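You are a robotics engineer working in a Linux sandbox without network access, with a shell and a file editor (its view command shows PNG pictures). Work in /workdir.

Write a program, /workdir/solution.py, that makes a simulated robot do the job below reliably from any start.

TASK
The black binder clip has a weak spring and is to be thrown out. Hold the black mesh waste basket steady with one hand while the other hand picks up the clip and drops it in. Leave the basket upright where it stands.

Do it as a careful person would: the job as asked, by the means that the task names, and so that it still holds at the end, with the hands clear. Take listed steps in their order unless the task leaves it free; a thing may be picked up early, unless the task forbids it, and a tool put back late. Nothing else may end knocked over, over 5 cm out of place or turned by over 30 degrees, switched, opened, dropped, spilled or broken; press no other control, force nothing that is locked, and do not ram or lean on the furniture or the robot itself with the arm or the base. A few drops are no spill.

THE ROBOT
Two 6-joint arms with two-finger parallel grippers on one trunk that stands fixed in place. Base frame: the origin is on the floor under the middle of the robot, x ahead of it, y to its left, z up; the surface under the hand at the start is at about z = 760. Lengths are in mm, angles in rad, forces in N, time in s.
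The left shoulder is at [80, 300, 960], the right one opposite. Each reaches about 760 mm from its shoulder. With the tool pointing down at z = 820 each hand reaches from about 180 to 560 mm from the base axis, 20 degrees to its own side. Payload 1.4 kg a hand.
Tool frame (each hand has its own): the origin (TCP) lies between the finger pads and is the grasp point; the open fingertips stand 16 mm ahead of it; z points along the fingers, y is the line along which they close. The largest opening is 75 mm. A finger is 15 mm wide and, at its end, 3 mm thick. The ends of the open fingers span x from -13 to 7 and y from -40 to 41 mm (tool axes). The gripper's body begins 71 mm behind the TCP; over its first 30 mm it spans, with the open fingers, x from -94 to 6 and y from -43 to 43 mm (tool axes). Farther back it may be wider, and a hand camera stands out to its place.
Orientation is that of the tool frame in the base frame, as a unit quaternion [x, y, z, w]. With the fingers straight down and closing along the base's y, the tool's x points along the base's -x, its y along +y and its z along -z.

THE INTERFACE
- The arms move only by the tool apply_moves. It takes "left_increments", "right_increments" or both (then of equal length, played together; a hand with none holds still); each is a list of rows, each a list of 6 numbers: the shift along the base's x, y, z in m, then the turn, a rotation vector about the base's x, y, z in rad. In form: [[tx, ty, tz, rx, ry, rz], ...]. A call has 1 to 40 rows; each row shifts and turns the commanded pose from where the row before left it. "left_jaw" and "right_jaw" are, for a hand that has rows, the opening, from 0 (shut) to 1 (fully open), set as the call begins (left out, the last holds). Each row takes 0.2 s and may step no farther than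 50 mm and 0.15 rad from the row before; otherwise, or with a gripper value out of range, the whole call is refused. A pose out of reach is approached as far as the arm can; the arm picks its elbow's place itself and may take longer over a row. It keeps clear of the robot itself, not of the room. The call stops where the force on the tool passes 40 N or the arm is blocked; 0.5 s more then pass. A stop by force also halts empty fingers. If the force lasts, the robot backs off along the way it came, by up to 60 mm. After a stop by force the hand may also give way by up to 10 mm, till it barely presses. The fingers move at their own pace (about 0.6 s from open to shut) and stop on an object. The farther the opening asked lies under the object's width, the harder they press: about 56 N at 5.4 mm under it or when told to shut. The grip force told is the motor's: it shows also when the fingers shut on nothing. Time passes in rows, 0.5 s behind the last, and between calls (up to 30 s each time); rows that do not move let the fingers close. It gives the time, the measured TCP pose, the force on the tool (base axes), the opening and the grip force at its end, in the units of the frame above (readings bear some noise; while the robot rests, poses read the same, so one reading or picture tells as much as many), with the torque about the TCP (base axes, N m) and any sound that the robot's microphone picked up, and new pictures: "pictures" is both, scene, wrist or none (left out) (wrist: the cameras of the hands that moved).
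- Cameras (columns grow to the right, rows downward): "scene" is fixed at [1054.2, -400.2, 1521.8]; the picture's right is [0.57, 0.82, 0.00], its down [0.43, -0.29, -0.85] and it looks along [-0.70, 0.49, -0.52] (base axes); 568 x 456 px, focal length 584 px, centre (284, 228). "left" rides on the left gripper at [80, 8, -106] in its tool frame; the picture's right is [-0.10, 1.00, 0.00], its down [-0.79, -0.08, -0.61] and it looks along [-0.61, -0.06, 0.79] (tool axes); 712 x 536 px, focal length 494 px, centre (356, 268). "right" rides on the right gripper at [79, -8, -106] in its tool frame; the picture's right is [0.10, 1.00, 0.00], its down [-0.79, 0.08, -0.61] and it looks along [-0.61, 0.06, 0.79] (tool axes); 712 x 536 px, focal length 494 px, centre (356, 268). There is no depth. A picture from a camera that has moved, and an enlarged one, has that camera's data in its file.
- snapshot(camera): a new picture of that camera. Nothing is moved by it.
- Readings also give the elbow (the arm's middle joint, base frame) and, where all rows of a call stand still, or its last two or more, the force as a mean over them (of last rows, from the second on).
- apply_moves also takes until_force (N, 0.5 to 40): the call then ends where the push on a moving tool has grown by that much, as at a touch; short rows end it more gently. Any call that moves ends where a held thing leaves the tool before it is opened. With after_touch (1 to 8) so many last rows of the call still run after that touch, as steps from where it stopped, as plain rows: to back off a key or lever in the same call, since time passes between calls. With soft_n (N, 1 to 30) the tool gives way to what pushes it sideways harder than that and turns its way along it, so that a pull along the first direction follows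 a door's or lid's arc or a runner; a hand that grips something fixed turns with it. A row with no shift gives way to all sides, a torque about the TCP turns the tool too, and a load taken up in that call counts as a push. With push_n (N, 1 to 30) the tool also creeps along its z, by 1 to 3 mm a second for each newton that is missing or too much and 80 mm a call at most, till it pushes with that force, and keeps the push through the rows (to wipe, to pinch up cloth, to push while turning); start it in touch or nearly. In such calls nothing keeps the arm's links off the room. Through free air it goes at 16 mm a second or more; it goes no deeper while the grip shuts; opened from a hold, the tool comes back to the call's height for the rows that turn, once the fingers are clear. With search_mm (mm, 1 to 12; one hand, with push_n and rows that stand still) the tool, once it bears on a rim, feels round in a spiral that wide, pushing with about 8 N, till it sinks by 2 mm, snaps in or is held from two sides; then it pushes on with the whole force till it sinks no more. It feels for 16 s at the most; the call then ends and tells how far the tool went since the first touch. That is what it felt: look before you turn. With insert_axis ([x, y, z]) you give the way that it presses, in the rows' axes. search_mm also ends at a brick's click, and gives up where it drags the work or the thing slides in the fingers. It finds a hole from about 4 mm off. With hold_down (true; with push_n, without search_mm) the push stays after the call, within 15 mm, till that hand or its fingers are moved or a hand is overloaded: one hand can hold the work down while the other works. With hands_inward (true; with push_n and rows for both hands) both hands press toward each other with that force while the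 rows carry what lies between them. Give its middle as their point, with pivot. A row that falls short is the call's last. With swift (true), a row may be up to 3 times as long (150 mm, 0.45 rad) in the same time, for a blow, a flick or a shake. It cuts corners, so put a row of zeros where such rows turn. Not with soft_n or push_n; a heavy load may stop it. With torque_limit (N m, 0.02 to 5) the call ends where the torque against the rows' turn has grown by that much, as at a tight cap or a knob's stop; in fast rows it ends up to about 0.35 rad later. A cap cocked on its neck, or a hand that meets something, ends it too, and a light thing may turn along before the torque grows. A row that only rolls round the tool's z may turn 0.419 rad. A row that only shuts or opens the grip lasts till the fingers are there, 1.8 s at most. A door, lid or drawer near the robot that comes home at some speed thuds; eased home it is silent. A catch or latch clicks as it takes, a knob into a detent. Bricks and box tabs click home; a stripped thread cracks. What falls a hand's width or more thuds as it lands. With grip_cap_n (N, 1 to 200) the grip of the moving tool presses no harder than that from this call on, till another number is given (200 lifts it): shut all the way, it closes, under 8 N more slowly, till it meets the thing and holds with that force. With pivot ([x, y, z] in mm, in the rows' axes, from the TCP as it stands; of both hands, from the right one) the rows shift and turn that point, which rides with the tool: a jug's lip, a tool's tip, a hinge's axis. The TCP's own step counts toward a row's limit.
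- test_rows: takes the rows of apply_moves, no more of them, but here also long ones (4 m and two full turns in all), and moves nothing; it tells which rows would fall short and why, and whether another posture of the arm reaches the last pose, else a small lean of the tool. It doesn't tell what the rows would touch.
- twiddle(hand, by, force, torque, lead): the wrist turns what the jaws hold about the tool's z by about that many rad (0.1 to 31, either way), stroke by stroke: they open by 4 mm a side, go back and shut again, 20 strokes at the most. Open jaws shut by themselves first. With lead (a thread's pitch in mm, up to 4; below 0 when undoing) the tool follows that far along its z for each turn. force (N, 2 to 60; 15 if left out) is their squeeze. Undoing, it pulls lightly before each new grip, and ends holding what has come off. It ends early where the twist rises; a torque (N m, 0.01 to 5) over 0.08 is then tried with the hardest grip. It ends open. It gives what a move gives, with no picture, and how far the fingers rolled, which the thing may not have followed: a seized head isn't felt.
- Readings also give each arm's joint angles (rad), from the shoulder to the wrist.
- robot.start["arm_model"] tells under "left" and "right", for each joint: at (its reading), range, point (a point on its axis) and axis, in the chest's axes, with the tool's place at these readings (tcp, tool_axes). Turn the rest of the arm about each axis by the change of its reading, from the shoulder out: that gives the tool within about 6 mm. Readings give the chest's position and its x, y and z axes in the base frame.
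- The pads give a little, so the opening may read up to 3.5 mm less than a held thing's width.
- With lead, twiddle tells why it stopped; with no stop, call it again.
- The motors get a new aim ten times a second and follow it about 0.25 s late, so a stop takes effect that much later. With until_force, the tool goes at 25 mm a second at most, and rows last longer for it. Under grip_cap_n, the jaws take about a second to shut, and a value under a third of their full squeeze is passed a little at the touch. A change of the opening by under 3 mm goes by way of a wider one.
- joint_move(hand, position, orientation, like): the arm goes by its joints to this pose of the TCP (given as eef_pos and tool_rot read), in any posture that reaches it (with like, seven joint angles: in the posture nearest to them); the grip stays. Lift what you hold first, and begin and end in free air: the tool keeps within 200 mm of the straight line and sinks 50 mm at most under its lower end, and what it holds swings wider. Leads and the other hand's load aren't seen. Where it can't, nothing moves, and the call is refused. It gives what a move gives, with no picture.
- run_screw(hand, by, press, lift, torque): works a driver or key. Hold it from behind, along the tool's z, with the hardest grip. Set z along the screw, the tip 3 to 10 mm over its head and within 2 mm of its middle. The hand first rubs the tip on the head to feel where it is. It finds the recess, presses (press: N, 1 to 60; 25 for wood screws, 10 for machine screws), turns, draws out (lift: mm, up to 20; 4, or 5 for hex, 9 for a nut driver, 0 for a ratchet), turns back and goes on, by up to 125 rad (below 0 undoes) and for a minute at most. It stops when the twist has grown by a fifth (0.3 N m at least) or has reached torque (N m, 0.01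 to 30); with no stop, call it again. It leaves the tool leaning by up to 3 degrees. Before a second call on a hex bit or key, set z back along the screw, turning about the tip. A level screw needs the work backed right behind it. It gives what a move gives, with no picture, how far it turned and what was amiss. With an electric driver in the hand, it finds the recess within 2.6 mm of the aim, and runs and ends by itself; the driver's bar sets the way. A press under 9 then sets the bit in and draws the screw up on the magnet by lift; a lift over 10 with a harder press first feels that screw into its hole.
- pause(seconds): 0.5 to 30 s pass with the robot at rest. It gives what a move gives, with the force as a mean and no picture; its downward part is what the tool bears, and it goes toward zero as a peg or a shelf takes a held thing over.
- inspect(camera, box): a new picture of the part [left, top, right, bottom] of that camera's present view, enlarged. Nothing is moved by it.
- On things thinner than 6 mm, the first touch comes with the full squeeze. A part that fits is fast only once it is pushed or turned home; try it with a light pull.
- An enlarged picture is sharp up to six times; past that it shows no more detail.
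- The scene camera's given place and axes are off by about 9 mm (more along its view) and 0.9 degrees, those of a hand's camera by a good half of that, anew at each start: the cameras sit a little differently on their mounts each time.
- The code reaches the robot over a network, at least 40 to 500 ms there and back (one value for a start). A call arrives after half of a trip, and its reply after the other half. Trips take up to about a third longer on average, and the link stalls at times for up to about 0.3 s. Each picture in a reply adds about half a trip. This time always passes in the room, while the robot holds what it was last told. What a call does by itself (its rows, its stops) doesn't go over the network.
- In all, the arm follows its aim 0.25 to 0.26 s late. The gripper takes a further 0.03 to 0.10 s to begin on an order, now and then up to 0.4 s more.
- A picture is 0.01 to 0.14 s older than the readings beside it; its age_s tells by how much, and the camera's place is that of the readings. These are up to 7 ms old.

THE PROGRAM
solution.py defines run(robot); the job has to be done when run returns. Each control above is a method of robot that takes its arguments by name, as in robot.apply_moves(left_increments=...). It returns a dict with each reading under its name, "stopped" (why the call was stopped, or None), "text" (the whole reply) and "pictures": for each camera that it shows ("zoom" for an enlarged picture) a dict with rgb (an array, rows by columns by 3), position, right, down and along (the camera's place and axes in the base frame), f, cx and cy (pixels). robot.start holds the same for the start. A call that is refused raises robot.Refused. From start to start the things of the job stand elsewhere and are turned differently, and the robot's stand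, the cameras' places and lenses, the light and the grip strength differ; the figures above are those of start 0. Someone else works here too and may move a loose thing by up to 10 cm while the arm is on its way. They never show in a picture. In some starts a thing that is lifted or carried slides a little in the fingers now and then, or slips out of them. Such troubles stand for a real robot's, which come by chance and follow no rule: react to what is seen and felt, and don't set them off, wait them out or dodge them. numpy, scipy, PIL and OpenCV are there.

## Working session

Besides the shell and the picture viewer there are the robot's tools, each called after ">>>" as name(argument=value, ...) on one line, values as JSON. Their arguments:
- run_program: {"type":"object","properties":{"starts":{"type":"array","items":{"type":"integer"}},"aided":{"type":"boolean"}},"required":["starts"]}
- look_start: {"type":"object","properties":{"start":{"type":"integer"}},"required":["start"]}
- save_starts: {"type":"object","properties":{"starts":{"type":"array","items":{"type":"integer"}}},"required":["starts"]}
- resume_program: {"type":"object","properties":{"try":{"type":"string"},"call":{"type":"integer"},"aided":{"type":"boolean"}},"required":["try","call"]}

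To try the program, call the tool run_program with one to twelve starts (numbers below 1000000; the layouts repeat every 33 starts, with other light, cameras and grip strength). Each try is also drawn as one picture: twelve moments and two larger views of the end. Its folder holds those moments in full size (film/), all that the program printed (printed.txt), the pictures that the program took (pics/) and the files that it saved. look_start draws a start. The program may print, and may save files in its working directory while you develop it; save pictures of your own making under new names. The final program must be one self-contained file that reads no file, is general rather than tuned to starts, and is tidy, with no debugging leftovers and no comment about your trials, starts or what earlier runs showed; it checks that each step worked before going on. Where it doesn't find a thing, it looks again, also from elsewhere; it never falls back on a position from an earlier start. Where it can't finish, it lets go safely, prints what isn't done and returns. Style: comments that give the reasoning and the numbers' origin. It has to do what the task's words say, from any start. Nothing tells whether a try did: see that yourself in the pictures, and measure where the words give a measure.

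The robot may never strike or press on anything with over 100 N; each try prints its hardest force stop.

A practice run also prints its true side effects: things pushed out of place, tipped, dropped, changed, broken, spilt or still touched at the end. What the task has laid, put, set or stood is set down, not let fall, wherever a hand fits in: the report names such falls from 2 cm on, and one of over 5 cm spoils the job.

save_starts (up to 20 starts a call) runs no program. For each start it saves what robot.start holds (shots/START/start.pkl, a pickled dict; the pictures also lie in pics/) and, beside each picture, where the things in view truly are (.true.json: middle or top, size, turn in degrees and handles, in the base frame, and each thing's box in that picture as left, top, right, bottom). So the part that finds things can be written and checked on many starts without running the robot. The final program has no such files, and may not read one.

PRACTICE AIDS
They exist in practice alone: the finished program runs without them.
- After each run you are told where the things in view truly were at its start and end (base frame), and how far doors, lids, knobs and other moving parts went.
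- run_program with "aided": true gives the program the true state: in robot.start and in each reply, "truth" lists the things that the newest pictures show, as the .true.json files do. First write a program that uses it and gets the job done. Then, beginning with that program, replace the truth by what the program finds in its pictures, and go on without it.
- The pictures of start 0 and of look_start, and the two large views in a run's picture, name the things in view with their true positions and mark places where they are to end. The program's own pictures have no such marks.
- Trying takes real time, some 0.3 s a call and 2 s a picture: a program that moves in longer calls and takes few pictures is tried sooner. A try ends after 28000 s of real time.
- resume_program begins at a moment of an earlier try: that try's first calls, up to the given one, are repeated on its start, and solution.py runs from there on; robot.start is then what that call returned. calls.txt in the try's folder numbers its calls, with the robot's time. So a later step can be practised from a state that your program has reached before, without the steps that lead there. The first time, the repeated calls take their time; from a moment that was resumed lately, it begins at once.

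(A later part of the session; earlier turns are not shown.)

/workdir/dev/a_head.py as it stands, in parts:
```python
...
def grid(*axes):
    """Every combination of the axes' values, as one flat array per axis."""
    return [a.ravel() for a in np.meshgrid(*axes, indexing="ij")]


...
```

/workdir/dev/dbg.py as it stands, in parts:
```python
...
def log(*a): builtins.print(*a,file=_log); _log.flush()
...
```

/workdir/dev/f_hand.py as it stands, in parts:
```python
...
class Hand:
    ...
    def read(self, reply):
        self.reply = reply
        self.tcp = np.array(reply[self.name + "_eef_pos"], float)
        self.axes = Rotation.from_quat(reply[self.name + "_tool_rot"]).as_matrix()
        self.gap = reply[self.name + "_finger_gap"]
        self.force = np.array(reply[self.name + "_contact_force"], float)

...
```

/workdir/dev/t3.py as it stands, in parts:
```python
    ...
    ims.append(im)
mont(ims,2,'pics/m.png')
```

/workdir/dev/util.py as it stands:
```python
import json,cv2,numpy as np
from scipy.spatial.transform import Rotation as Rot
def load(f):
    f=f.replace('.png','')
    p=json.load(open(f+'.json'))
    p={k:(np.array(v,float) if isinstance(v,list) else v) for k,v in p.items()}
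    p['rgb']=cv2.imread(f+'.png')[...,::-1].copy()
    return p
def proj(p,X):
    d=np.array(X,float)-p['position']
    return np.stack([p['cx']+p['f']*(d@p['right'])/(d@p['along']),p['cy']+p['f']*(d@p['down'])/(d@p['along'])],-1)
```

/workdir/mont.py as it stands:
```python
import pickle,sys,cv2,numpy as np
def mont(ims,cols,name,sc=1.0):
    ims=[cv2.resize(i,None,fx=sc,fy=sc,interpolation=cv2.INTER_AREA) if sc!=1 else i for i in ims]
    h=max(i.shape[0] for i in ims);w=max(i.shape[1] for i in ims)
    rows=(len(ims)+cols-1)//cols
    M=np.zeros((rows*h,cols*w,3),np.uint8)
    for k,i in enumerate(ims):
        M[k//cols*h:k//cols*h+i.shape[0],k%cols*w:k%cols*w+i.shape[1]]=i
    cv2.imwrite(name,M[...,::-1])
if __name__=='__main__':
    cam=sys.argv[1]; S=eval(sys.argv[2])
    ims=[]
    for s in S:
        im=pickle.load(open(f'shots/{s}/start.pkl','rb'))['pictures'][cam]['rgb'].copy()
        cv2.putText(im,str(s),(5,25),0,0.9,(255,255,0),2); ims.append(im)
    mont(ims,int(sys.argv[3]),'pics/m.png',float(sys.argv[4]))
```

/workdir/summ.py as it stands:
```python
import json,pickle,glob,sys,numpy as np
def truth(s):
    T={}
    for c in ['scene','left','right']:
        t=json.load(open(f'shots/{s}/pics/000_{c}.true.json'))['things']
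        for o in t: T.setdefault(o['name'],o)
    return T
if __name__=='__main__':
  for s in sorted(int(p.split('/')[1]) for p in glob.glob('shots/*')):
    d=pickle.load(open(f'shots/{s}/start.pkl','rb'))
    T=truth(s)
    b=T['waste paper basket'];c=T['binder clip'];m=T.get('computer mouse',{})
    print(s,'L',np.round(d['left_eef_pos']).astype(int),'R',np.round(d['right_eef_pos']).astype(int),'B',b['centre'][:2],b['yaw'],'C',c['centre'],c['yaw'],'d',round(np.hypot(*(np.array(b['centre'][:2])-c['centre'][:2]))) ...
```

```bash
cd /workdir; ls runs/005_start0; for s in 0 22; do grep -v right runs/005_start$s/log.txt | sed "s/np.float64//g; s/'pictures': '[a-z]*'//; s/grip 0.[0-9]//" | cut -c1-170; echo; done; for s in 8 25 26 13; do echo $s; grep -A3 "grip_cap_n': 200" runs/005_start$s/log.txt | sed "s/{.*}//" | cut -c1-150; done
```

```text
calls.txt
data.pkl
film
film.png
log.txt
pics
printed.txt
solution.py
([573.0, -105.0, 908.0], -135.0, 0)
([574.0, -106.0, 908.0], -135.0, 0)
{'name': 'binder clip', 'centre': [630.0, 152.0, 771.0], 'size': [32.0, 53.0, 17.0], 'yaw': 142.0, 'tilt': 0, 'foot_top_z': [763.0, 780.0]}
{'skew': (-0.17453292519943295), 'tilt': (0.6283185307179586), 'cant': (-0.10471975511965978), 'room': (45.01877413571343), 'height': (32.32512818151588), 'q': array([-0.
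  t=23.9 left n=16 d=[ 205.  -159.7   -9.9] {} -> [605.1 141.4 879.3] lag [-0.9 -1.  -4.2] gap 75.0  F [-7.1  2.8 -0.6]  
([630.0, 152.0, 771.0], 142.0, 0)
  t=26.5 left n=7 d=[ 28.7  18.8 -67.4] {} -> [631.5 158.6 815.3] lag [ 1.4  0.5 -7.6] gap 75.0  F [-7.9  2.5 -0.2]  
  t=29.2 left n=5 d=[  2.3   1.6 -23.4] {'left_jaw': 0.8} -> [636.3 159.4 790.9] lag [-1.1  1.3 -6.7] gap 60.0  F [-5.3  1.7  1.1]  
  t=30.7 left n=3 d=[-2.5  0.8  1. ] {} -> [634.4 160.5 787.7] lag [-1.7  1.  -2.5] gap 60.0  F [10.4 -4.5 -0.7]  
  t=32.2 left n=3 d=[-0.6 -0.3  4.2] {} -> [633.1 160.5 786.5] lag [-1.   0.7  2.8] gap 60.0  F [ 2.8 -1.7 -0.9]  
  t=33.7 left n=3 d=[ 0.7 -0.3  5.4] {} -> [632.4 160.5 786.7] lag [0.4 0.4 8. ] gap 60.0  F [ 0.9 -0.1 -1.9]  
  t=35.1 left n=3 d=[ 1.4 -0.3  5.2] {} -> [632.1 161.1 791. ] lag [ 2.1 -0.5  8.8] gap 60.0  F [-1.7 -0.2 -1.2]  
  t=36.6 left n=3 d=[ 1.7 -0.9  0.9] {} -> [635.3 159.6 795.6] lag [0.7 0.1 5.1] gap 60.0  F [ 5.4 -1.6 -0.5]  
  t=38.1 left n=3 d=[-1.5  0.6 -3.7] {} -> [632.1 160.6 788.5] lag [ 2.4 -0.4  8.4] gap 60.0  F [ 6.9 -2.9 -1.8]  
  t=39.6 left n=3 d=[ 1.7 -0.4  3.4] {} -> [635.  159.3 795.7] lag [1.2 0.5 4.6] gap 60.0  F [-4.4  1.6 -0.7]  
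  t=41.1 left n=3 d=[-1.2  0.9 -3.8] {} -> [633.2 159.6 791.3] lag [1.8 1.1 5.1] gap 60.0  F [ 6.  -1.9  0.1]  
want [633.8 160.2 776.9]
  t=42.6 left n=3 d=[ 0.  0. -4.] {} -> [635.  159.6 791.3] lag [-0.   1.1  1.1] gap 60.0  F [ 3.5 -2.4  0.3]  
  t=44.1 left n=3 d=[ 0.  0. -4.] {} -> [636.3 158.8 791.6] lag [-1.3  1.9 -3.2] gap 60.0  F [ 3.5 -1.7 -0.1]  
  t=45.6 left n=3 d=[ 0.  0. -4.] {} -> [636.4 159.3 787.5] lag [-1.4  1.4 -3.1] gap 60.0  F [ 1.7 -1.1  0.3]  
  t=47.0 left n=3 d=[ 0.  0. -4.] {} -> [636.5 159.  785.4] lag [-1.5  1.7 -5. ] gap 60.0  F [ 2.5 -1.3  0.6]  
  t=48.5 left n=3 d=[ 0.  0. -4.] {} -> [636.7 159.1 784.7] lag [-1.7  1.6 -8.3] gap 60.0  F [ 0.8 -1.   2.9]  
  t=50.0 left n=3 d=[ 0.  0. -4.] {} -> [636.7 159.  784.4] lag [ -1.7   1.7 -12. ] gap 59.8  F [ 1.7 -1.   4.5]  
  t=51.5 left n=3 d=[ 0.  0. -4.] {} -> [637.3 159.2 784.2] lag [ -2.3   1.5 -15.8] gap 59.8  F [ 4.2 -2.9  5.1]  
  t=53.0 left n=3 d=[ 0.  0. -4.] {} -> [637.2 158.9 783.8] lag [ -2.2   1.8 -19.4] gap 59.7  F [ 1.3 -0.5  6.2]  
  t=54.5 left n=3 d=[ 0.  0. -4.] {} -> [637.3 158.9 783.6] lag [ -2.3   1.8 -23.2] gap 59.7  F [ 3.8 -2.3  7.2]  
  t=57.0 left n=3 d=[0. 0. 0.] {'grip_cap_n': 200, , 'left_jaw': 0.0} -> [639.6 162.7 783.9] lag [ -4.6  -2.  -23.5] gap 0.0 grip 40.8 F [ 2.8 -1.9  6.2]  
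  t=60.0 left n=10 d=[ 0.  0. 80.] {} -> [633.5 162.  832.7] lag [ 1.5 -1.3  7.7] gap 0.0 grip 40.7 F [-1.8  1.5 -1.3]  
([607.0, 78.0, 771.0], 140.0, 0)
  t=66.1 left n=22 d=[ -87.  -215.7  252.6] {} -> [ 550.3  -52.5 1097.2] lag [-2.3 -2.5 -4.2] gap 0.0 grip 41.2 F [ 2.2 -1.8  1.7]  
want [ 548.  -55. 1093.]
  t=68.4 left n=3 d=[0. 0. 0.] {, 'left_jaw': 0.8} -> [ 549.4  -53.1 1096.7] lag [-1.4 -1.9 -3.7] gap 60.4  F [ 2.2 -0.5  2.3]  
([607.0, 78.0, 771.0], 140.0, 0)
  t=71.5 left n=9 d=[-45.4  25.7  89.6] {} -> [ 504.5  -28.4 1180.2] lag [-1.9 -0.9  2.4] gap 60.4  F [-5.   4.8 -6.4]  

([462.0, -288.0, 908.0], -135.0, 0)
([461.0, -287.0, 908.0], -134.0, 0)
{'name': 'binder clip', 'centre': [515.0, -37.0, 771.0], 'size': [32.0, 53.0, 17.0], 'yaw': -29.0, 'tilt': 0, 'foot_top_z': [763.0, 780.0]}
{'skew': (0.2617993877991494), 'tilt': (-0.4188790204786391), 'cant': (-0.05235987755982989), 'room': (70.96957198635116), 'height': (30.846862956480436), 'q': array([-0.
  t=24.7 left n=21 d=[ 205.4 -321.7 -150.1] {} -> [510.5 -17.5 886.7] lag [ 0.9 -3.8 -3.9] gap 74.9  F [-6.   2.6 -0.9]  
([515.0, -37.0, 771.0], -29.0, 0)
  t=27.2 left n=7 d=[ -2.2 -28.2 -73.7] {} -> [512.3 -47.6 817.7] lag [-3.1 -1.8 -8.6] gap 74.9  F [-2.8  2.   1. ]  
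  t=29.6 left n=5 d=[ -4.    1.9 -24.7] {'left_jaw': 0.8} -> [510.  -48.  794.6] lag [ -4.8   0.5 -10.2] gap 60.1  F [-0.9  0.7  1.3]  
  t=31.0 left n=3 d=[-1.7  2.3 -1.6] {} -> [504.3 -44.3 782.8] lag [-0.8 -0.8  0.1] gap 60.1  F [ 3.6 -2.2  0.1]  
  t=32.5 left n=3 d=[ 4.  -1.4 10.2] {} -> [506.5 -45.5 789.9] lag [ 1.  -1.   3.2] gap 60.1  F [ 3.  -0.6 -1.5]  
  t=33.9 left n=3 d=[ 1.8 -0.2  3.1] {} -> [508.6 -46.5 795.5] lag [ 0.7 -0.1  0.7] gap 60.1  F [-5.2  2.2 -0.3]  
  t=35.3 left n=3 d=[-0.3  0.8 -2.5] {} -> [507.9 -45.5 792.5] lag [ 1.1 -0.3  1.3] gap 60.1  F [ 5.7 -2.6 -0.1]  
want [508.3 -45.7 778. ]
  t=36.7 left n=3 d=[ 0.  0. -4.] {} -> [508.8 -45.8 792.2] lag [ 0.2  0.  -2.4] gap 60.1  F [-0.1  0.4  1.3]  
  t=38.1 left n=3 d=[ 0.  0. -4.] {} -> [510.4 -46.8 792.1] lag [-1.4  1.  -6.3] gap 60.1  F [ 1.4 -1.3  0.3]  
  t=39.5 left n=3 d=[ 0.  0. -4.] {} -> [509.4 -46.3 788.6] lag [-0.4  0.5 -6.8] gap 60.1  F [-3.   1.8  1.9]  
  t=41.2 left n=3 d=[ 0.  0. -4.] {} -> [509.5 -47.1 785.5] lag [-0.5  1.3 -7.7] gap 60.1  F [-3.1  1.   0.4]  
  t=42.6 left n=3 d=[ 0.  0. -4.] {} -> [510.7 -47.5 783.4] lag [-1.7  1.7 -9.6] gap 60.1  F [ 0.  -0.3  1.5]  
  t=44.0 left n=3 d=[ 0.  0. -4.] {} -> [510.4 -47.3 782.3] lag [ -1.4   1.5 -12.5] gap 60.1  F [-6.9  3.3  3.9]  
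  t=45.5 left n=3 d=[ 0.  0. -4.] {} -> [510.3 -47.4 782.1] lag [ -1.3   1.6 -16.3] gap 60.1  F [-7.8  4.3  4.8]  
  t=46.9 left n=3 d=[ 0.  0. -4.] {} -> [510.3 -47.3 781.9] lag [ -1.3   1.5 -20.1] gap 60.1  F [-2.7  2.4  4.1]  
  t=48.3 left n=3 d=[ 0.  0. -4.] {} -> [510.4 -47.6 781.7] lag [ -1.4   1.8 -23.9] gap 60.1  F [-0.6  0.9  6.3]  
  t=49.8 left n=3 d=[ 0.  0. -4.] {} -> [510.5 -47.5 781.2] lag [ -1.5   1.7 -27.4] gap 60.1  F [-4.6  4.3  6.6]  
  t=52.1 left n=3 d=[0. 0. 0.] {'grip_cap_n': 200, , 'left_jaw': 0.0} -> [501.6 -45.8 779.2] lag [  7.4   0.  -25.4] gap 0.0 grip 40.2 F [-6.   5.3  6.6]  
  t=55.1 left n=10 d=[ 0.  0. 80.] {} -> [506.2 -44.8 824.1] lag [ 2.8 -1.   9.7] gap 0.0 grip 40.1 F [ 0.6  0.4 -1.8]  
([468.0, -109.0, 771.0], -21.0, 0)
  t=63.5 left n=34 d=[ -72.  -192.2  259.2] {} -> [ 436.  -234.9 1100.6] lag [ 1.  -3.1 -7.6] gap 0.0 grip 39.8 F [ 2.9 -3.   2.2]  
want [ 437. -238. 1093.]
  t=65.6 left n=3 d=[0. 0. 0.] {, 'left_jaw': 0.8} -> [ 435.9 -235.  1099.8] lag [ 1.1 -3.  -6.8] gap 60.5  F [-3.2  5.6 -1.8]  
([468.0, -109.0, 771.0], -21.0, 0)
  t=68.3 left n=8 d=[-36.6  43.2  79.9] {} -> [ 403.5 -197.5 1162.8] lag [-3.1  2.7 10.1] gap 60.5  F [ 1.1 -0.2 -1.6]  

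8
  t=41.4 left n=3 d=[0. 0. 0.]  -> [476.8 140.4 778.4] lag [ -3.    0.8 -21. ] gap 30.9 grip 51.0 F [-4.1  1.4  7. ]  
  t=44.0 left n=10 d=[ 0.  0. 80.]  -> [470.1 142.5 827.5] lag [ 3.7 -1.3  9.9] gap 30.9 grip 50.9 F [ 0.6 -0.1 -2.8]  
([479.0, 146.0, 818.0], -87.0, 2)
  t=50.3 left n=25 d=[ 104.2 -226.2  255.6]  -> [ 578.1  -82.6 1099.3] lag [-0.1 -2.4 -6.3] gap 30.9 grip 50.3 F [ 0.8 -0.4  2. ]  
25
  t=35.4 left n=3 d=[0. 0. 0.]  -> [643.3  30.6 781. ] lag [ -6.8   3.6 -27.4] gap 32.1 grip 51.6 F [-4.9  1.8  5.5]  
  t=38.1 left n=10 d=[ 0.  0. 80.]  -> [632.9  37.1 819.1] lag [ 3.6 -2.9 14.5] gap 31.9 grip 51.5 F [-8.4  5.1 -1.6]  
([620.0, 32.0, 809.0], 102.0, 3)
  t=44.1 left n=24 d=[ -79.5 -181.2  279.4]  -> [ 556.7 -142.9 1114.4] lag [ 0.3 -4.1 -1.4] gap 31.9 grip 51.6 F [-7.   6.6 -3.7]  
26
  t=45.5 left n=3 d=[0. 0. 0.]  -> [719.3 208.  784.3] lag [-16.3   2.5 -37.7] gap 31.2 grip 56.9 F [ 4.8 -0.3  5.4]  
  t=48.3 left n=10 d=[ 0.  0. 80.]  -> [699.8 211.5 813. ] lag [ 3.2 -1.  13.6] gap 31.2 grip 56.3 F [-0.1  0.1 -1.5]  
([687.0, 232.0, 799.0], 29.0, 5)
  t=54.3 left n=22 d=[-105.  -216.5  266.4]  -> [ 599.2   -2.8 1101.9] lag [-1.2 -3.2 -8.9] gap 31.2 grip 56.5 F [-0.5  0.   1.6]  
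13
  t=38.8 left n=3 d=[0. 0. 0.]  -> [632.9  50.5 776.5] lag [ -0.4   5.1 -26.6] gap 31.2 grip 50.8 F [-2.2  1.1  6.5]  
  t=41.5 left n=10 d=[ 0.  0. 80.]  -> [630.1  55.9 816.8] lag [ 2.4 -0.3 13.1] gap 31.2 grip 51.1 F [-0.3  0.1 -1.3]  
([642.0, 39.0, 809.0], -130.0, 2)
  t=47.2 left n=22 d=[-108.5 -240.6  283.1]  -> [ 523.7 -181.6 1116.5] lag [ 0.3 -3.4 -3.5] gap 31.2 grip 50.4 F [-4.7  5.  -2.6]  
```

```bash
cd /workdir; cat > dev/show.py <<'E'
import sys,pickle; sys.path[:0]=['.','dev']
from util import *; from mont import mont
runs=sys.argv[1].split(','); tags=sys.argv[2].split(','); sc=float(sys.argv[3]); ims=[]
for r in runs:
    D={d['tag']:d for d in pickle.load(open(f'runs/{r}/data.pkl','rb'))}
    for t in tags:
        t,_,c=t.partition(':'); d=D[t]; p=d['pics'][c] if c else [v for k,v in d['pics'].items() if k!='scene' or len(d['pics'])==1][0]
        im=p['rgb'].copy(); cv2.putText(im,f"{r[4:]} {t} {d['clip']['centre'] if d['clip'] else ''}",(5,25),0,.8,(255,255,0),2); ims.append(im)
mont(ims,int(sys.argv[4]) if len(sys.argv)>4 else len(tags),'pics/m.png',sc)
E
python3 dev/show.py 005_start0,005_start22,005_start25,005_start26 clip100,clip35,clip0,shut,lifted 0.5
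```

```text
(no output)
```

View /workdir/pics/m.png

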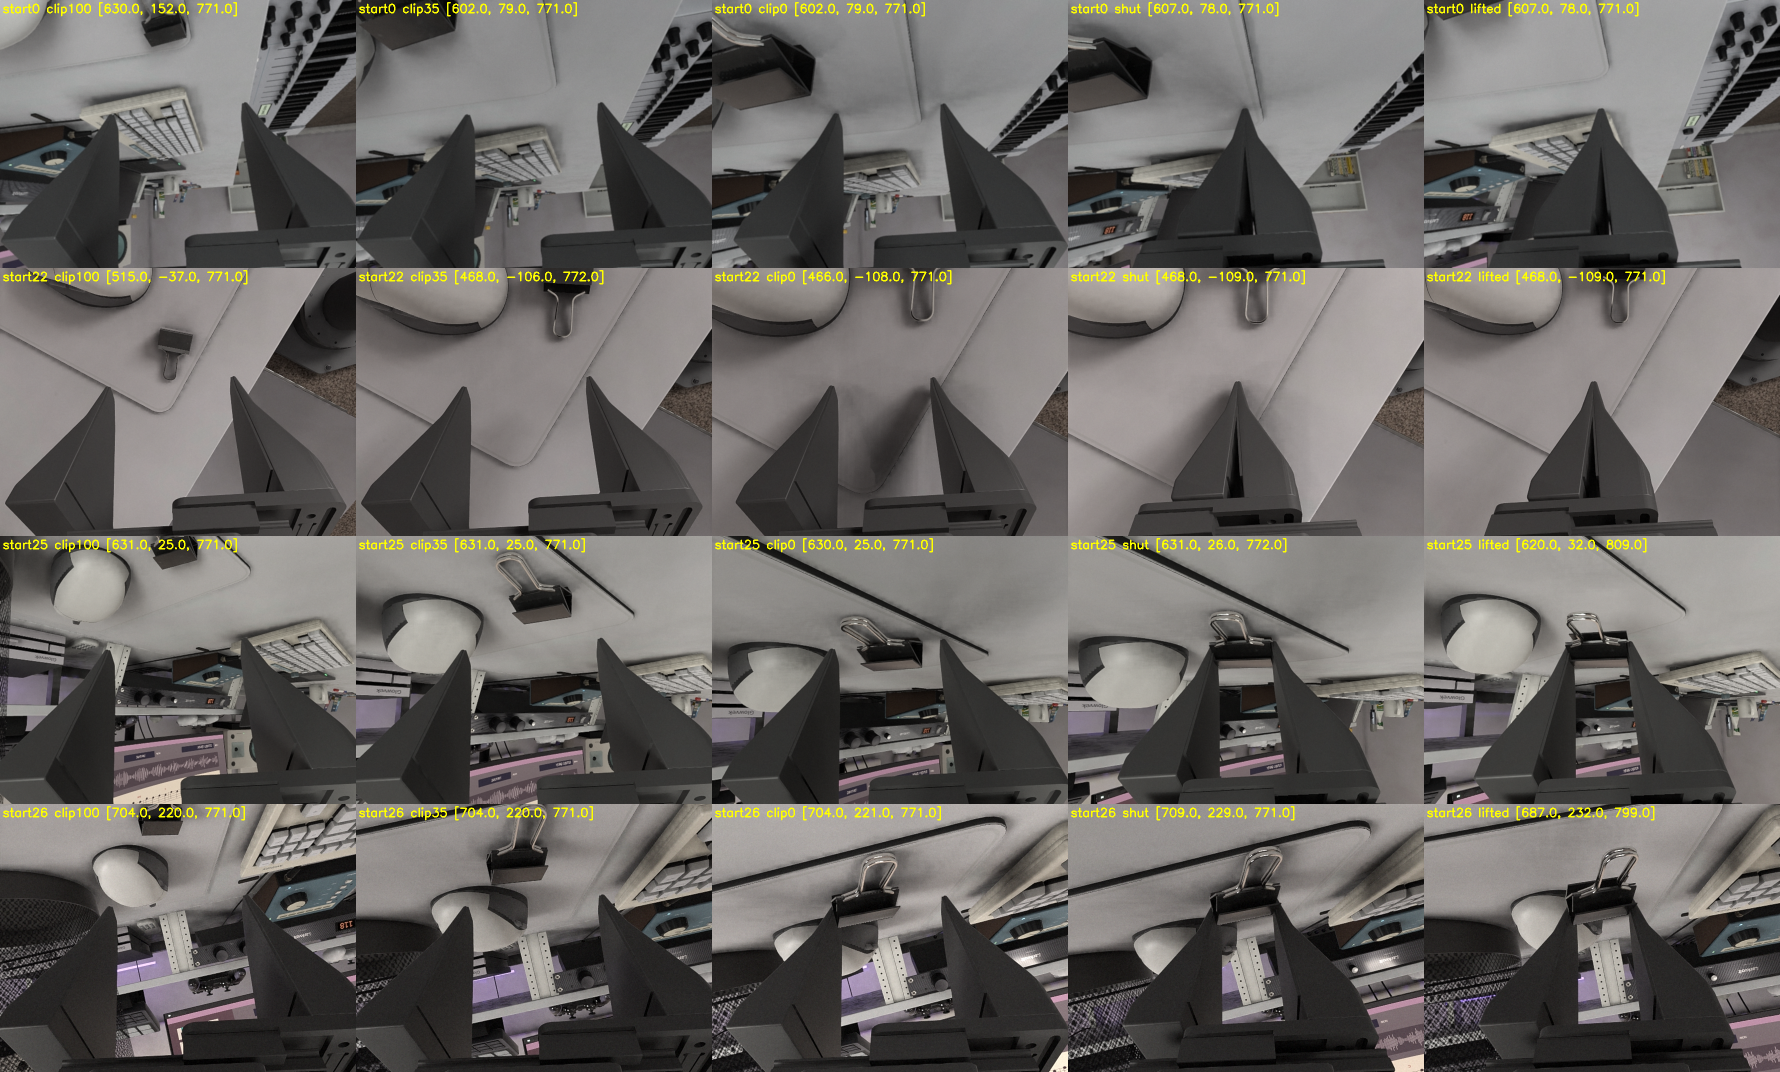

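```bash
cd /workdir; python3 dev/show.py 005_start8,005_start25,005_start26,005_start13 scenezoom,clipzoom,rim40 0.72
```

```text
(no output)
```

View /workdir/pics/m.png

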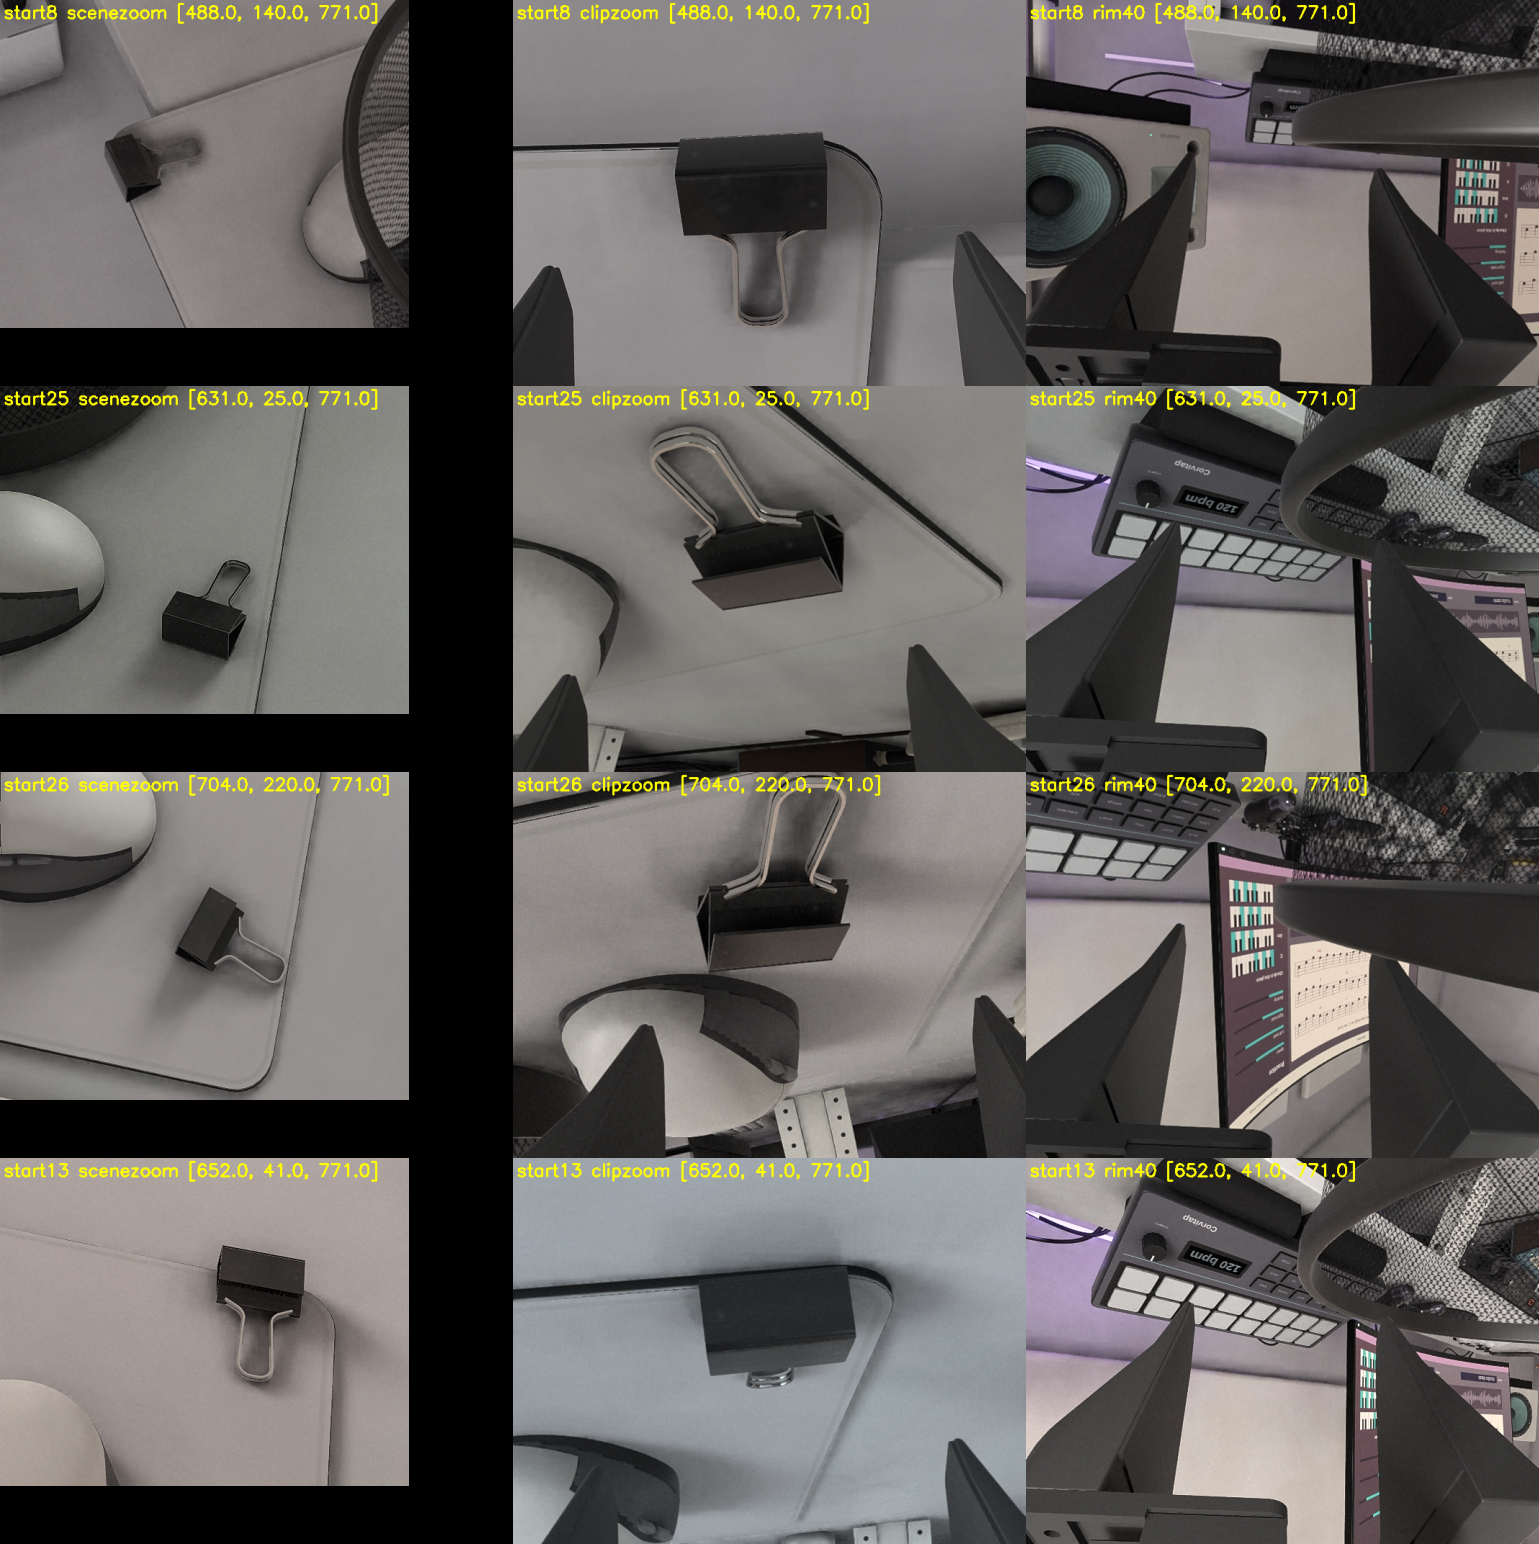

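```bash
cd /workdir; cat > dev/d_view.py <<'E'
# -------------------------------------------------------------------- vision

class View:
    """A picture with its camera. Brightness is kept as a logarithm, so that
    contrasts are ratios and do not depend on the light or the exposure."""

    def __init__(self, picture):
        self.position = np.array(picture["position"], float)
        self.basis = np.array([picture[k] for k in ("right", "down", "along")], float)
        self.f = picture["f"]
        self.centre = np.array([picture["cx"], picture["cy"]]) - 0.5
        self.grey = picture["rgb"].astype(np.float32).mean(-1)
        self.open = np.ones(self.grey.shape, np.float32)      # 0 where the own hand is
        self.blurs = {}
        self.picture = picture #DBG

    def project(self, points):
        """Pixels of points, and the pixels per mm there."""
        local = (points - self.position) @ self.basis.T
        scale = self.f / np.maximum(local[..., 2], 1e-3)
        return self.centre + local[..., :2] * scale[..., None], scale

    def shade(self, blur):
        if blur not in self.blurs:
            self.blurs[blur] = np.log(cv2.GaussianBlur(self.grey, (0, 0), blur) + 8)
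        return self.blurs[blur]

    @staticmethod
    def sample(image, pixels, border=cv2.BORDER_REPLICATE):
        flat = np.clip(pixels, -9, 9999).astype(np.float32).reshape(-1, 2)
        padded = np.resize(flat, (len(flat) // 1024 + 1, 1024, 2))
        values = cv2.remap(image, padded, None, cv2.INTER_LINEAR, borderMode=border)
        return values.ravel()[:len(flat)].reshape(pixels.shape[:-1])

    def sees(self, pixels):
        """1 for pixels inside the picture and not behind the own hand, else 0."""
        return self.sample(self.open, pixels, cv2.BORDER_CONSTANT)

    def contrast(self, pixels, normals, reach):
        """How much brighter it is `reach` pixels along the normals than against them."""
        shade = self.shade(reach / 2)
        return (self.sample(shade, pixels + reach * normals)
                - self.sample(shade, pixels - reach * normals))


def turn_left(vectors):
    """Unit normals of directions in a picture."""
    normals = np.stack([vectors[..., 1], -vectors[..., 0]], -1)
    return normals / (np.linalg.norm(normals, axis=-1, keepdims=True) + 1e-9)


def climb(score, start, spread, reaches, count=120, rounds=5):
    """Maximise score(candidates, reach) by the cross-entropy method, coarse to fine."""
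    random = np.random.default_rng(0)
    best = np.array(start, float)
    shape = np.diag(np.asarray(spread, float) ** 2)
    for reach in reaches:
        for _ in range(rounds):
            tries = random.multivariate_normal(best, shape, count)
            tries[0] = best
            scores = score(tries, reach)
            elite = tries[np.argsort(-scores)[:count // 8]]
            shape = 0.35 * shape + 0.65 * (elite - best).T @ (elite - best) / len(elite)
            best = elite[:5].mean(0)
    return best, score(best[None], reaches[-1])[0]


def peaks(scores, spacing, count):
    """Flat indices of the highest local maxima of a gridded score."""
    top = np.flatnonzero(scores == ndimage.maximum_filter(scores, spacing))
    return top[np.argsort(-scores.ravel()[top])[:count]]


# The outline of a finger's end as its hand's camera sees it: tool x, distance
# outward from the gripping face, tool z. Fitted to pictures of the fingers.
FINGER_OUTLINE = np.array([[-15, 0, -20], [-4, 0, 16], [4, 0, 16], [4, 3, 16], [9, 5, 0], [16, 13, -20]], float)


def finger_score(view, tcp, axes, gap, shifts, reach):
    """How well the fingers' outline fits if the camera sits `shifts` off its given place."""
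    total = 0
    for side in (-1, 1):
        corners = (FINGER_OUTLINE + [0, gap / 2, 0]) * [1, side, 1]
        corners = view.project(tcp + (corners - shifts[:, None]) @ axes.T)[0]
        edges = np.diff(corners, axis=1)[:, :, None]
        pixels = corners[:, :-1, None] + edges * np.linspace(0.05, 0.95, 10)[:, None]
        contrast = view.contrast(pixels, -side * turn_left(edges), reach)
        # The fingers are dark, but the carpet and the basket can be darker.
        evidence = np.abs(np.tanh(contrast / 0.3).mean(-1) + 0.1) - 0.1
        total = total + evidence @ [2, 1, 0.7, 1.5, 1.5] / 13.4
    return total


def find_camera_shift(sightings):
    """A hand camera's true place less its given one (tool axes), from views of its fingers."""
    def score(shifts, reach):
        fit = np.mean([finger_score(*sighting, shifts, reach) for sighting in sightings], axis=0)
        return fit - 0.01 * ((shifts / 5) ** 2).sum(-1)      # mounts differ by about 5 mm

    steps = np.arange(-14, 15, 2.0)
    shifts = np.stack(grid(steps, steps, steps), -1)
    starts = shifts[peaks(score(shifts, 5).reshape(3 * [len(steps)]), 3, 3)]
    return max((climb(score, s, [1.5] * 3, (3, 1.5), 80) for s in starts), key=lambda r: r[1])
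E
cat > dev/lib.py <<'E'
import sys,pickle,time,glob,os; sys.path[:0]=['.','dev']
for f in ['a_head','b_arm','c_poses','d_view','e_things']:
    if os.path.exists(f'dev/{f}.py'): exec(open(f'dev/{f}.py').read())
INFO={}
from summ import truth
from mont import mont
np.set_printoptions(precision=1,suppress=True,linewidth=170)
def start(s): return pickle.load(open(f'shots/{s}/start.pkl','rb'))
def data(r): return {d['tag']:d for d in pickle.load(open(f'runs/{r}/data.pkl','rb'))}
def gam(im): return np.clip((im/255.)**0.65*255,0,255).astype(np.uint8)
E
cat > dev/t6.py <<'E'
exec(open('dev/lib.py').read())
S=[]
for s in range(33):
    d=start(s)
    for h in ['left','right']:
        S.append((View(d['pictures'][h]),np.array(d[h+'_eef_pos']),Rotation.from_quat(d[h+'_tool_rot']).as_matrix(),d[h+'_finger_gap']))
for it in range(4):
    res=[find_camera_shift([x]) for x in S]
    sh=np.array([r[0] for r in res]); q=np.array([r[1] for r in res]); good=q>np.percentile(q,30)
    print('q',np.round(np.percentile(q,[0,10,50,90]),2),'mean',sh[good].mean(0),'std',sh[good].std(0), 'L',sh[::2].mean(0),'R',np.median(sh[1::2],0))
    m=sh[good].mean(0)
    if it==3: break
    idx=[(0,0),(1,0),(2,0),(3,1),(4,0),(4,1),(5,0),(5,1)]
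    base=FINGER_OUTLINE.copy(); sh=sh-[m[0],0,0]; base[:,0]-=m[0]
    def sc(P,reach):
        global FINGER_OUTLINE
        out=[]
        for p in P:
            FINGER_OUTLINE=base.copy()
            for (i,j),v in zip(idx,p): FINGER_OUTLINE[i,j]+=v
            FINGER_OUTLINE[3,0]=FINGER_OUTLINE[2,0]
            out.append(np.mean([finger_score(*S[k],sh[k][None],reach)[0] for k in np.flatnonzero(good)[::2]]))
        return np.array(out)
    b,v=climb(sc,np.zeros(8),[2,1,1,.5,1,1,1,1],(3,1.5),48,3); sc([b],1.5); print(FINGER_OUTLINE.tolist(),v)
ims=[]
for k in list(np.argsort(q)[:4])+list(np.argsort(q)[-2:]):
    v,tcp,ax,gap=S[k]; im=cv2.resize(gam(v.picture['rgb']),None,fx=2,fy=2)
    for side in(-1,1):
        c=v.project(tcp+((FINGER_OUTLINE+[0,gap/2,0])*[1,side,1]-sh[k])@ax.T)[0]
        cv2.polylines(im,[np.round(c*2+.5).astype(np.int32)],False,(255,255,0),1)
    ims.append(im[340:720,260:1160])
mont(ims,2,'pics/m.png')
E
time python3 dev/t6.py
```

```text
q [0.1 0.1 0.2 0.2] mean [0.7 0.2 0. ] std [4.6 3.3 4.3] L [1.6 1.7 0.4] R [ 0.4 -1.   0.2]
[[-16.653293805358015, 0.0, -20.0], [-4.017493652140161, 0.0, 16.0], [3.5287737005284563, 0.0, 16.0], [3.5287737005284563, 2.8083933041503997, 16.0], [8.042491897097266, 4.711724019584384, 0.0], [15.401390306363805, 13.19064763614577, -20.0]] 0.19991258483097238
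q [0.1 0.1 0.2 0.2] mean [-0.2  0.  -0.3] std [4.  3.  4.4] L [ 0.2  1.2 -0.3] R [-0.2 -1.4  0.9]
[[-18.659578333784747, 0.0, -20.0], [-3.247223614175689, 0.0, 16.0], [3.9472653176473225, 0.0, 16.0], [3.9472653176473225, 3.2203113910611534, 16.0], [7.011031409331904, 3.908931568039579, 0.0], [16.590125329201648, 14.115870601643698, -20.0]] 0.23858118816451115
q [0.1 0.2 0.3 0.3] mean [-0.5  0.4  0.2] std [4.5 2.8 4.6] L [-0.5  1.   0.6] R [-0.1 -0.7  0.5]
[[-27.676203753008288, 0.0, -20.0], [-7.992210072964864, 0.0, 16.0], [4.895290411799604, 0.0, 16.0], [4.895290411799604, 2.950227091698699, 16.0], [7.928136172550275, 3.3272177470624724, 0.0], [17.865571884341186, 9.68870360032432, -20.0]] 0.35871655269030966
q [0.2 0.3 0.4 0.5] mean [-0.6  0.7 -0.5] std [4.1 3.  4.3] L [-0.5  1.   0.8] R [-1.7 -0.4  0.5]
real	0m17.897s
user	0m17.056s
sys	0m1.693s
```

View /workdir/pics/m.png

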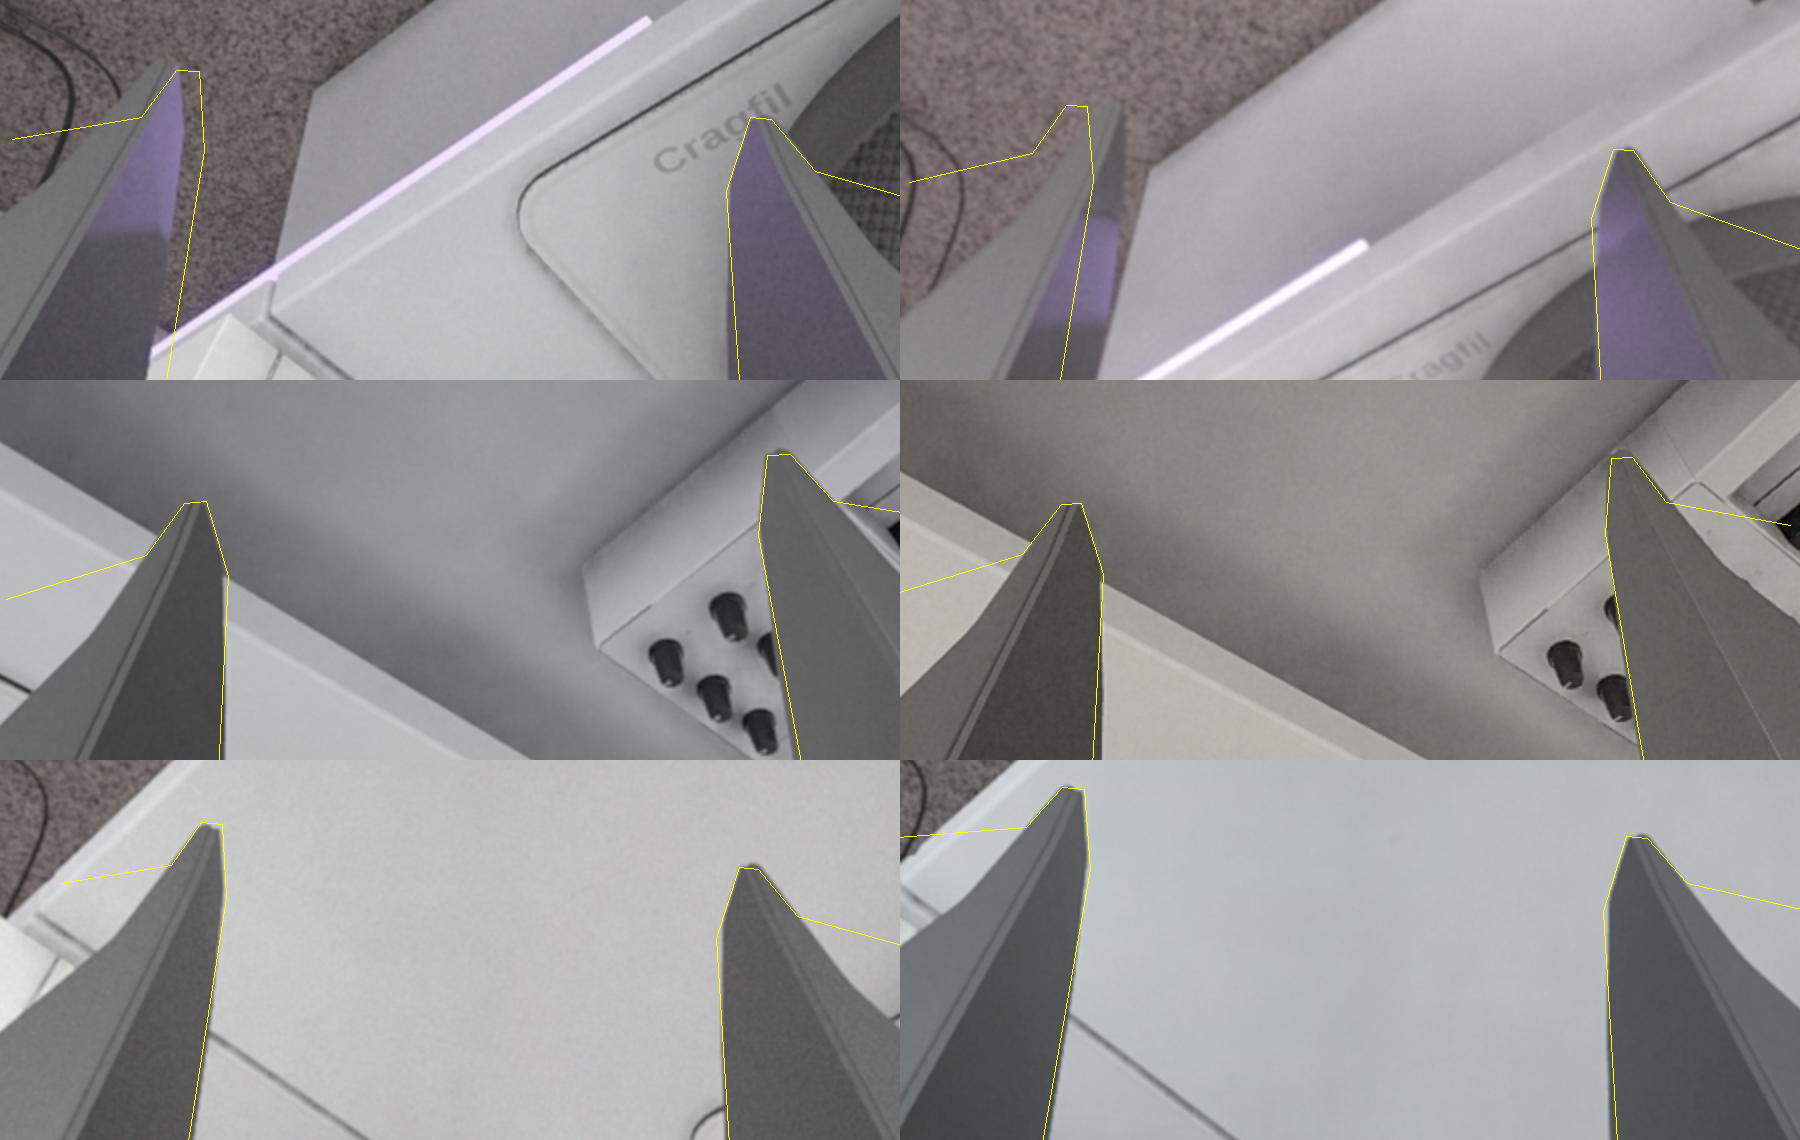

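```bash
cd /workdir; sed -i 's/-side \* turn_left/side * turn_left/; s/^FINGER_OUTLINE = .*/FINGER_OUTLINE = np.array([[-27, 0, -20], [-8, 0, 16], [4, 0, 16], [4, 3, 16], [4, 8, -5], [4, 20, -25]], float)/' dev/d_view.py; sed -i 's/range(4):/range(6):/; s/it==3/it==5/; s/print(FINGER_OUTLINE.tolist(),v)/print(np.round(FINGER_OUTLINE,1).tolist(),v)/; s/np.round(np.percentile(q,\[0,10,50,90\]),2)/np.percentile(q,[0,10,50,90])*100/' dev/t6.py; python3 dev/t6.py
```

```text
q [18.2 27.1 42.4 51.2] mean [-1.3  0.8  0.6] std [4.4 2.8 5.3] L [-0.4  1.   0.4] R [-1.  -0.4  0.4]
[[-29.8, 0.0, -20.0], [-5.7, 0.0, 16.0], [5.5, 0.0, 16.0], [5.5, 3.3, 16.0], [4.4, 7.8, -5.0], [3.4, 16.3, -25.0]] 0.6190124092300862
q [27.2 37.6 63.  76.6] mean [-0.5  0.7  1.5] std [4.3 2.8 5. ] L [0.2 1.1 0.9] R [-1.2 -0.7  0.5]
[[-30.4, 0.0, -20.0], [-4.9, 0.0, 16.0], [6.2, 0.0, 16.0], [6.2, 3.2, 16.0], [5.4, 7.3, -5.0], [4.4, 15.5, -25.0]] 0.70998450993191
q [26.7 37.1 65.  77.7] mean [-0.2  0.6  1.7] std [4.2 2.7 5. ] L [0.7 1.  1.1] R [-0.8 -0.8  1. ]
[[-30.4, 0.0, -20.0], [-4.7, 0.0, 16.0], [6.5, 0.0, 16.0], [6.5, 3.2, 16.0], [5.7, 7.2, -5.0], [5.4, 14.5, -25.0]] 0.7377587259130034
q [28.4 38.  66.1 79. ] mean [-0.   0.6  1.8] std [4.2 2.7 5. ] L [0.9 1.  1.2] R [-0.  -0.8  1.1]
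[[-30.6, 0.0, -20.0], [-4.6, 0.0, 16.0], [6.6, 0.0, 16.0], [6.6, 3.1, 16.0], [5.5, 7.4, -5.0], [6.0, 14.0, -25.0]] 0.7450257850874948
q [25.4 39.2 66.7 79.6] mean [-0.   0.6  1.9] std [4.2 2.7 4.9] L [0.9 1.  1.3] R [-0.4 -0.7  1. ]
[[-30.5, 0.0, -20.0], [-4.4, 0.0, 16.0], [6.7, 0.0, 16.0], [6.7, 3.0, 16.0], [5.6, 7.4, -5.0], [6.6, 13.3, -25.0]] 0.7459168420339427
q [28.1 39.2 66.2 79.6] mean [0.  0.6 1.9] std [4.1 2.7 4.9] L [0.9 1.  1.3] R [ 0.  -0.8  0.9]
```

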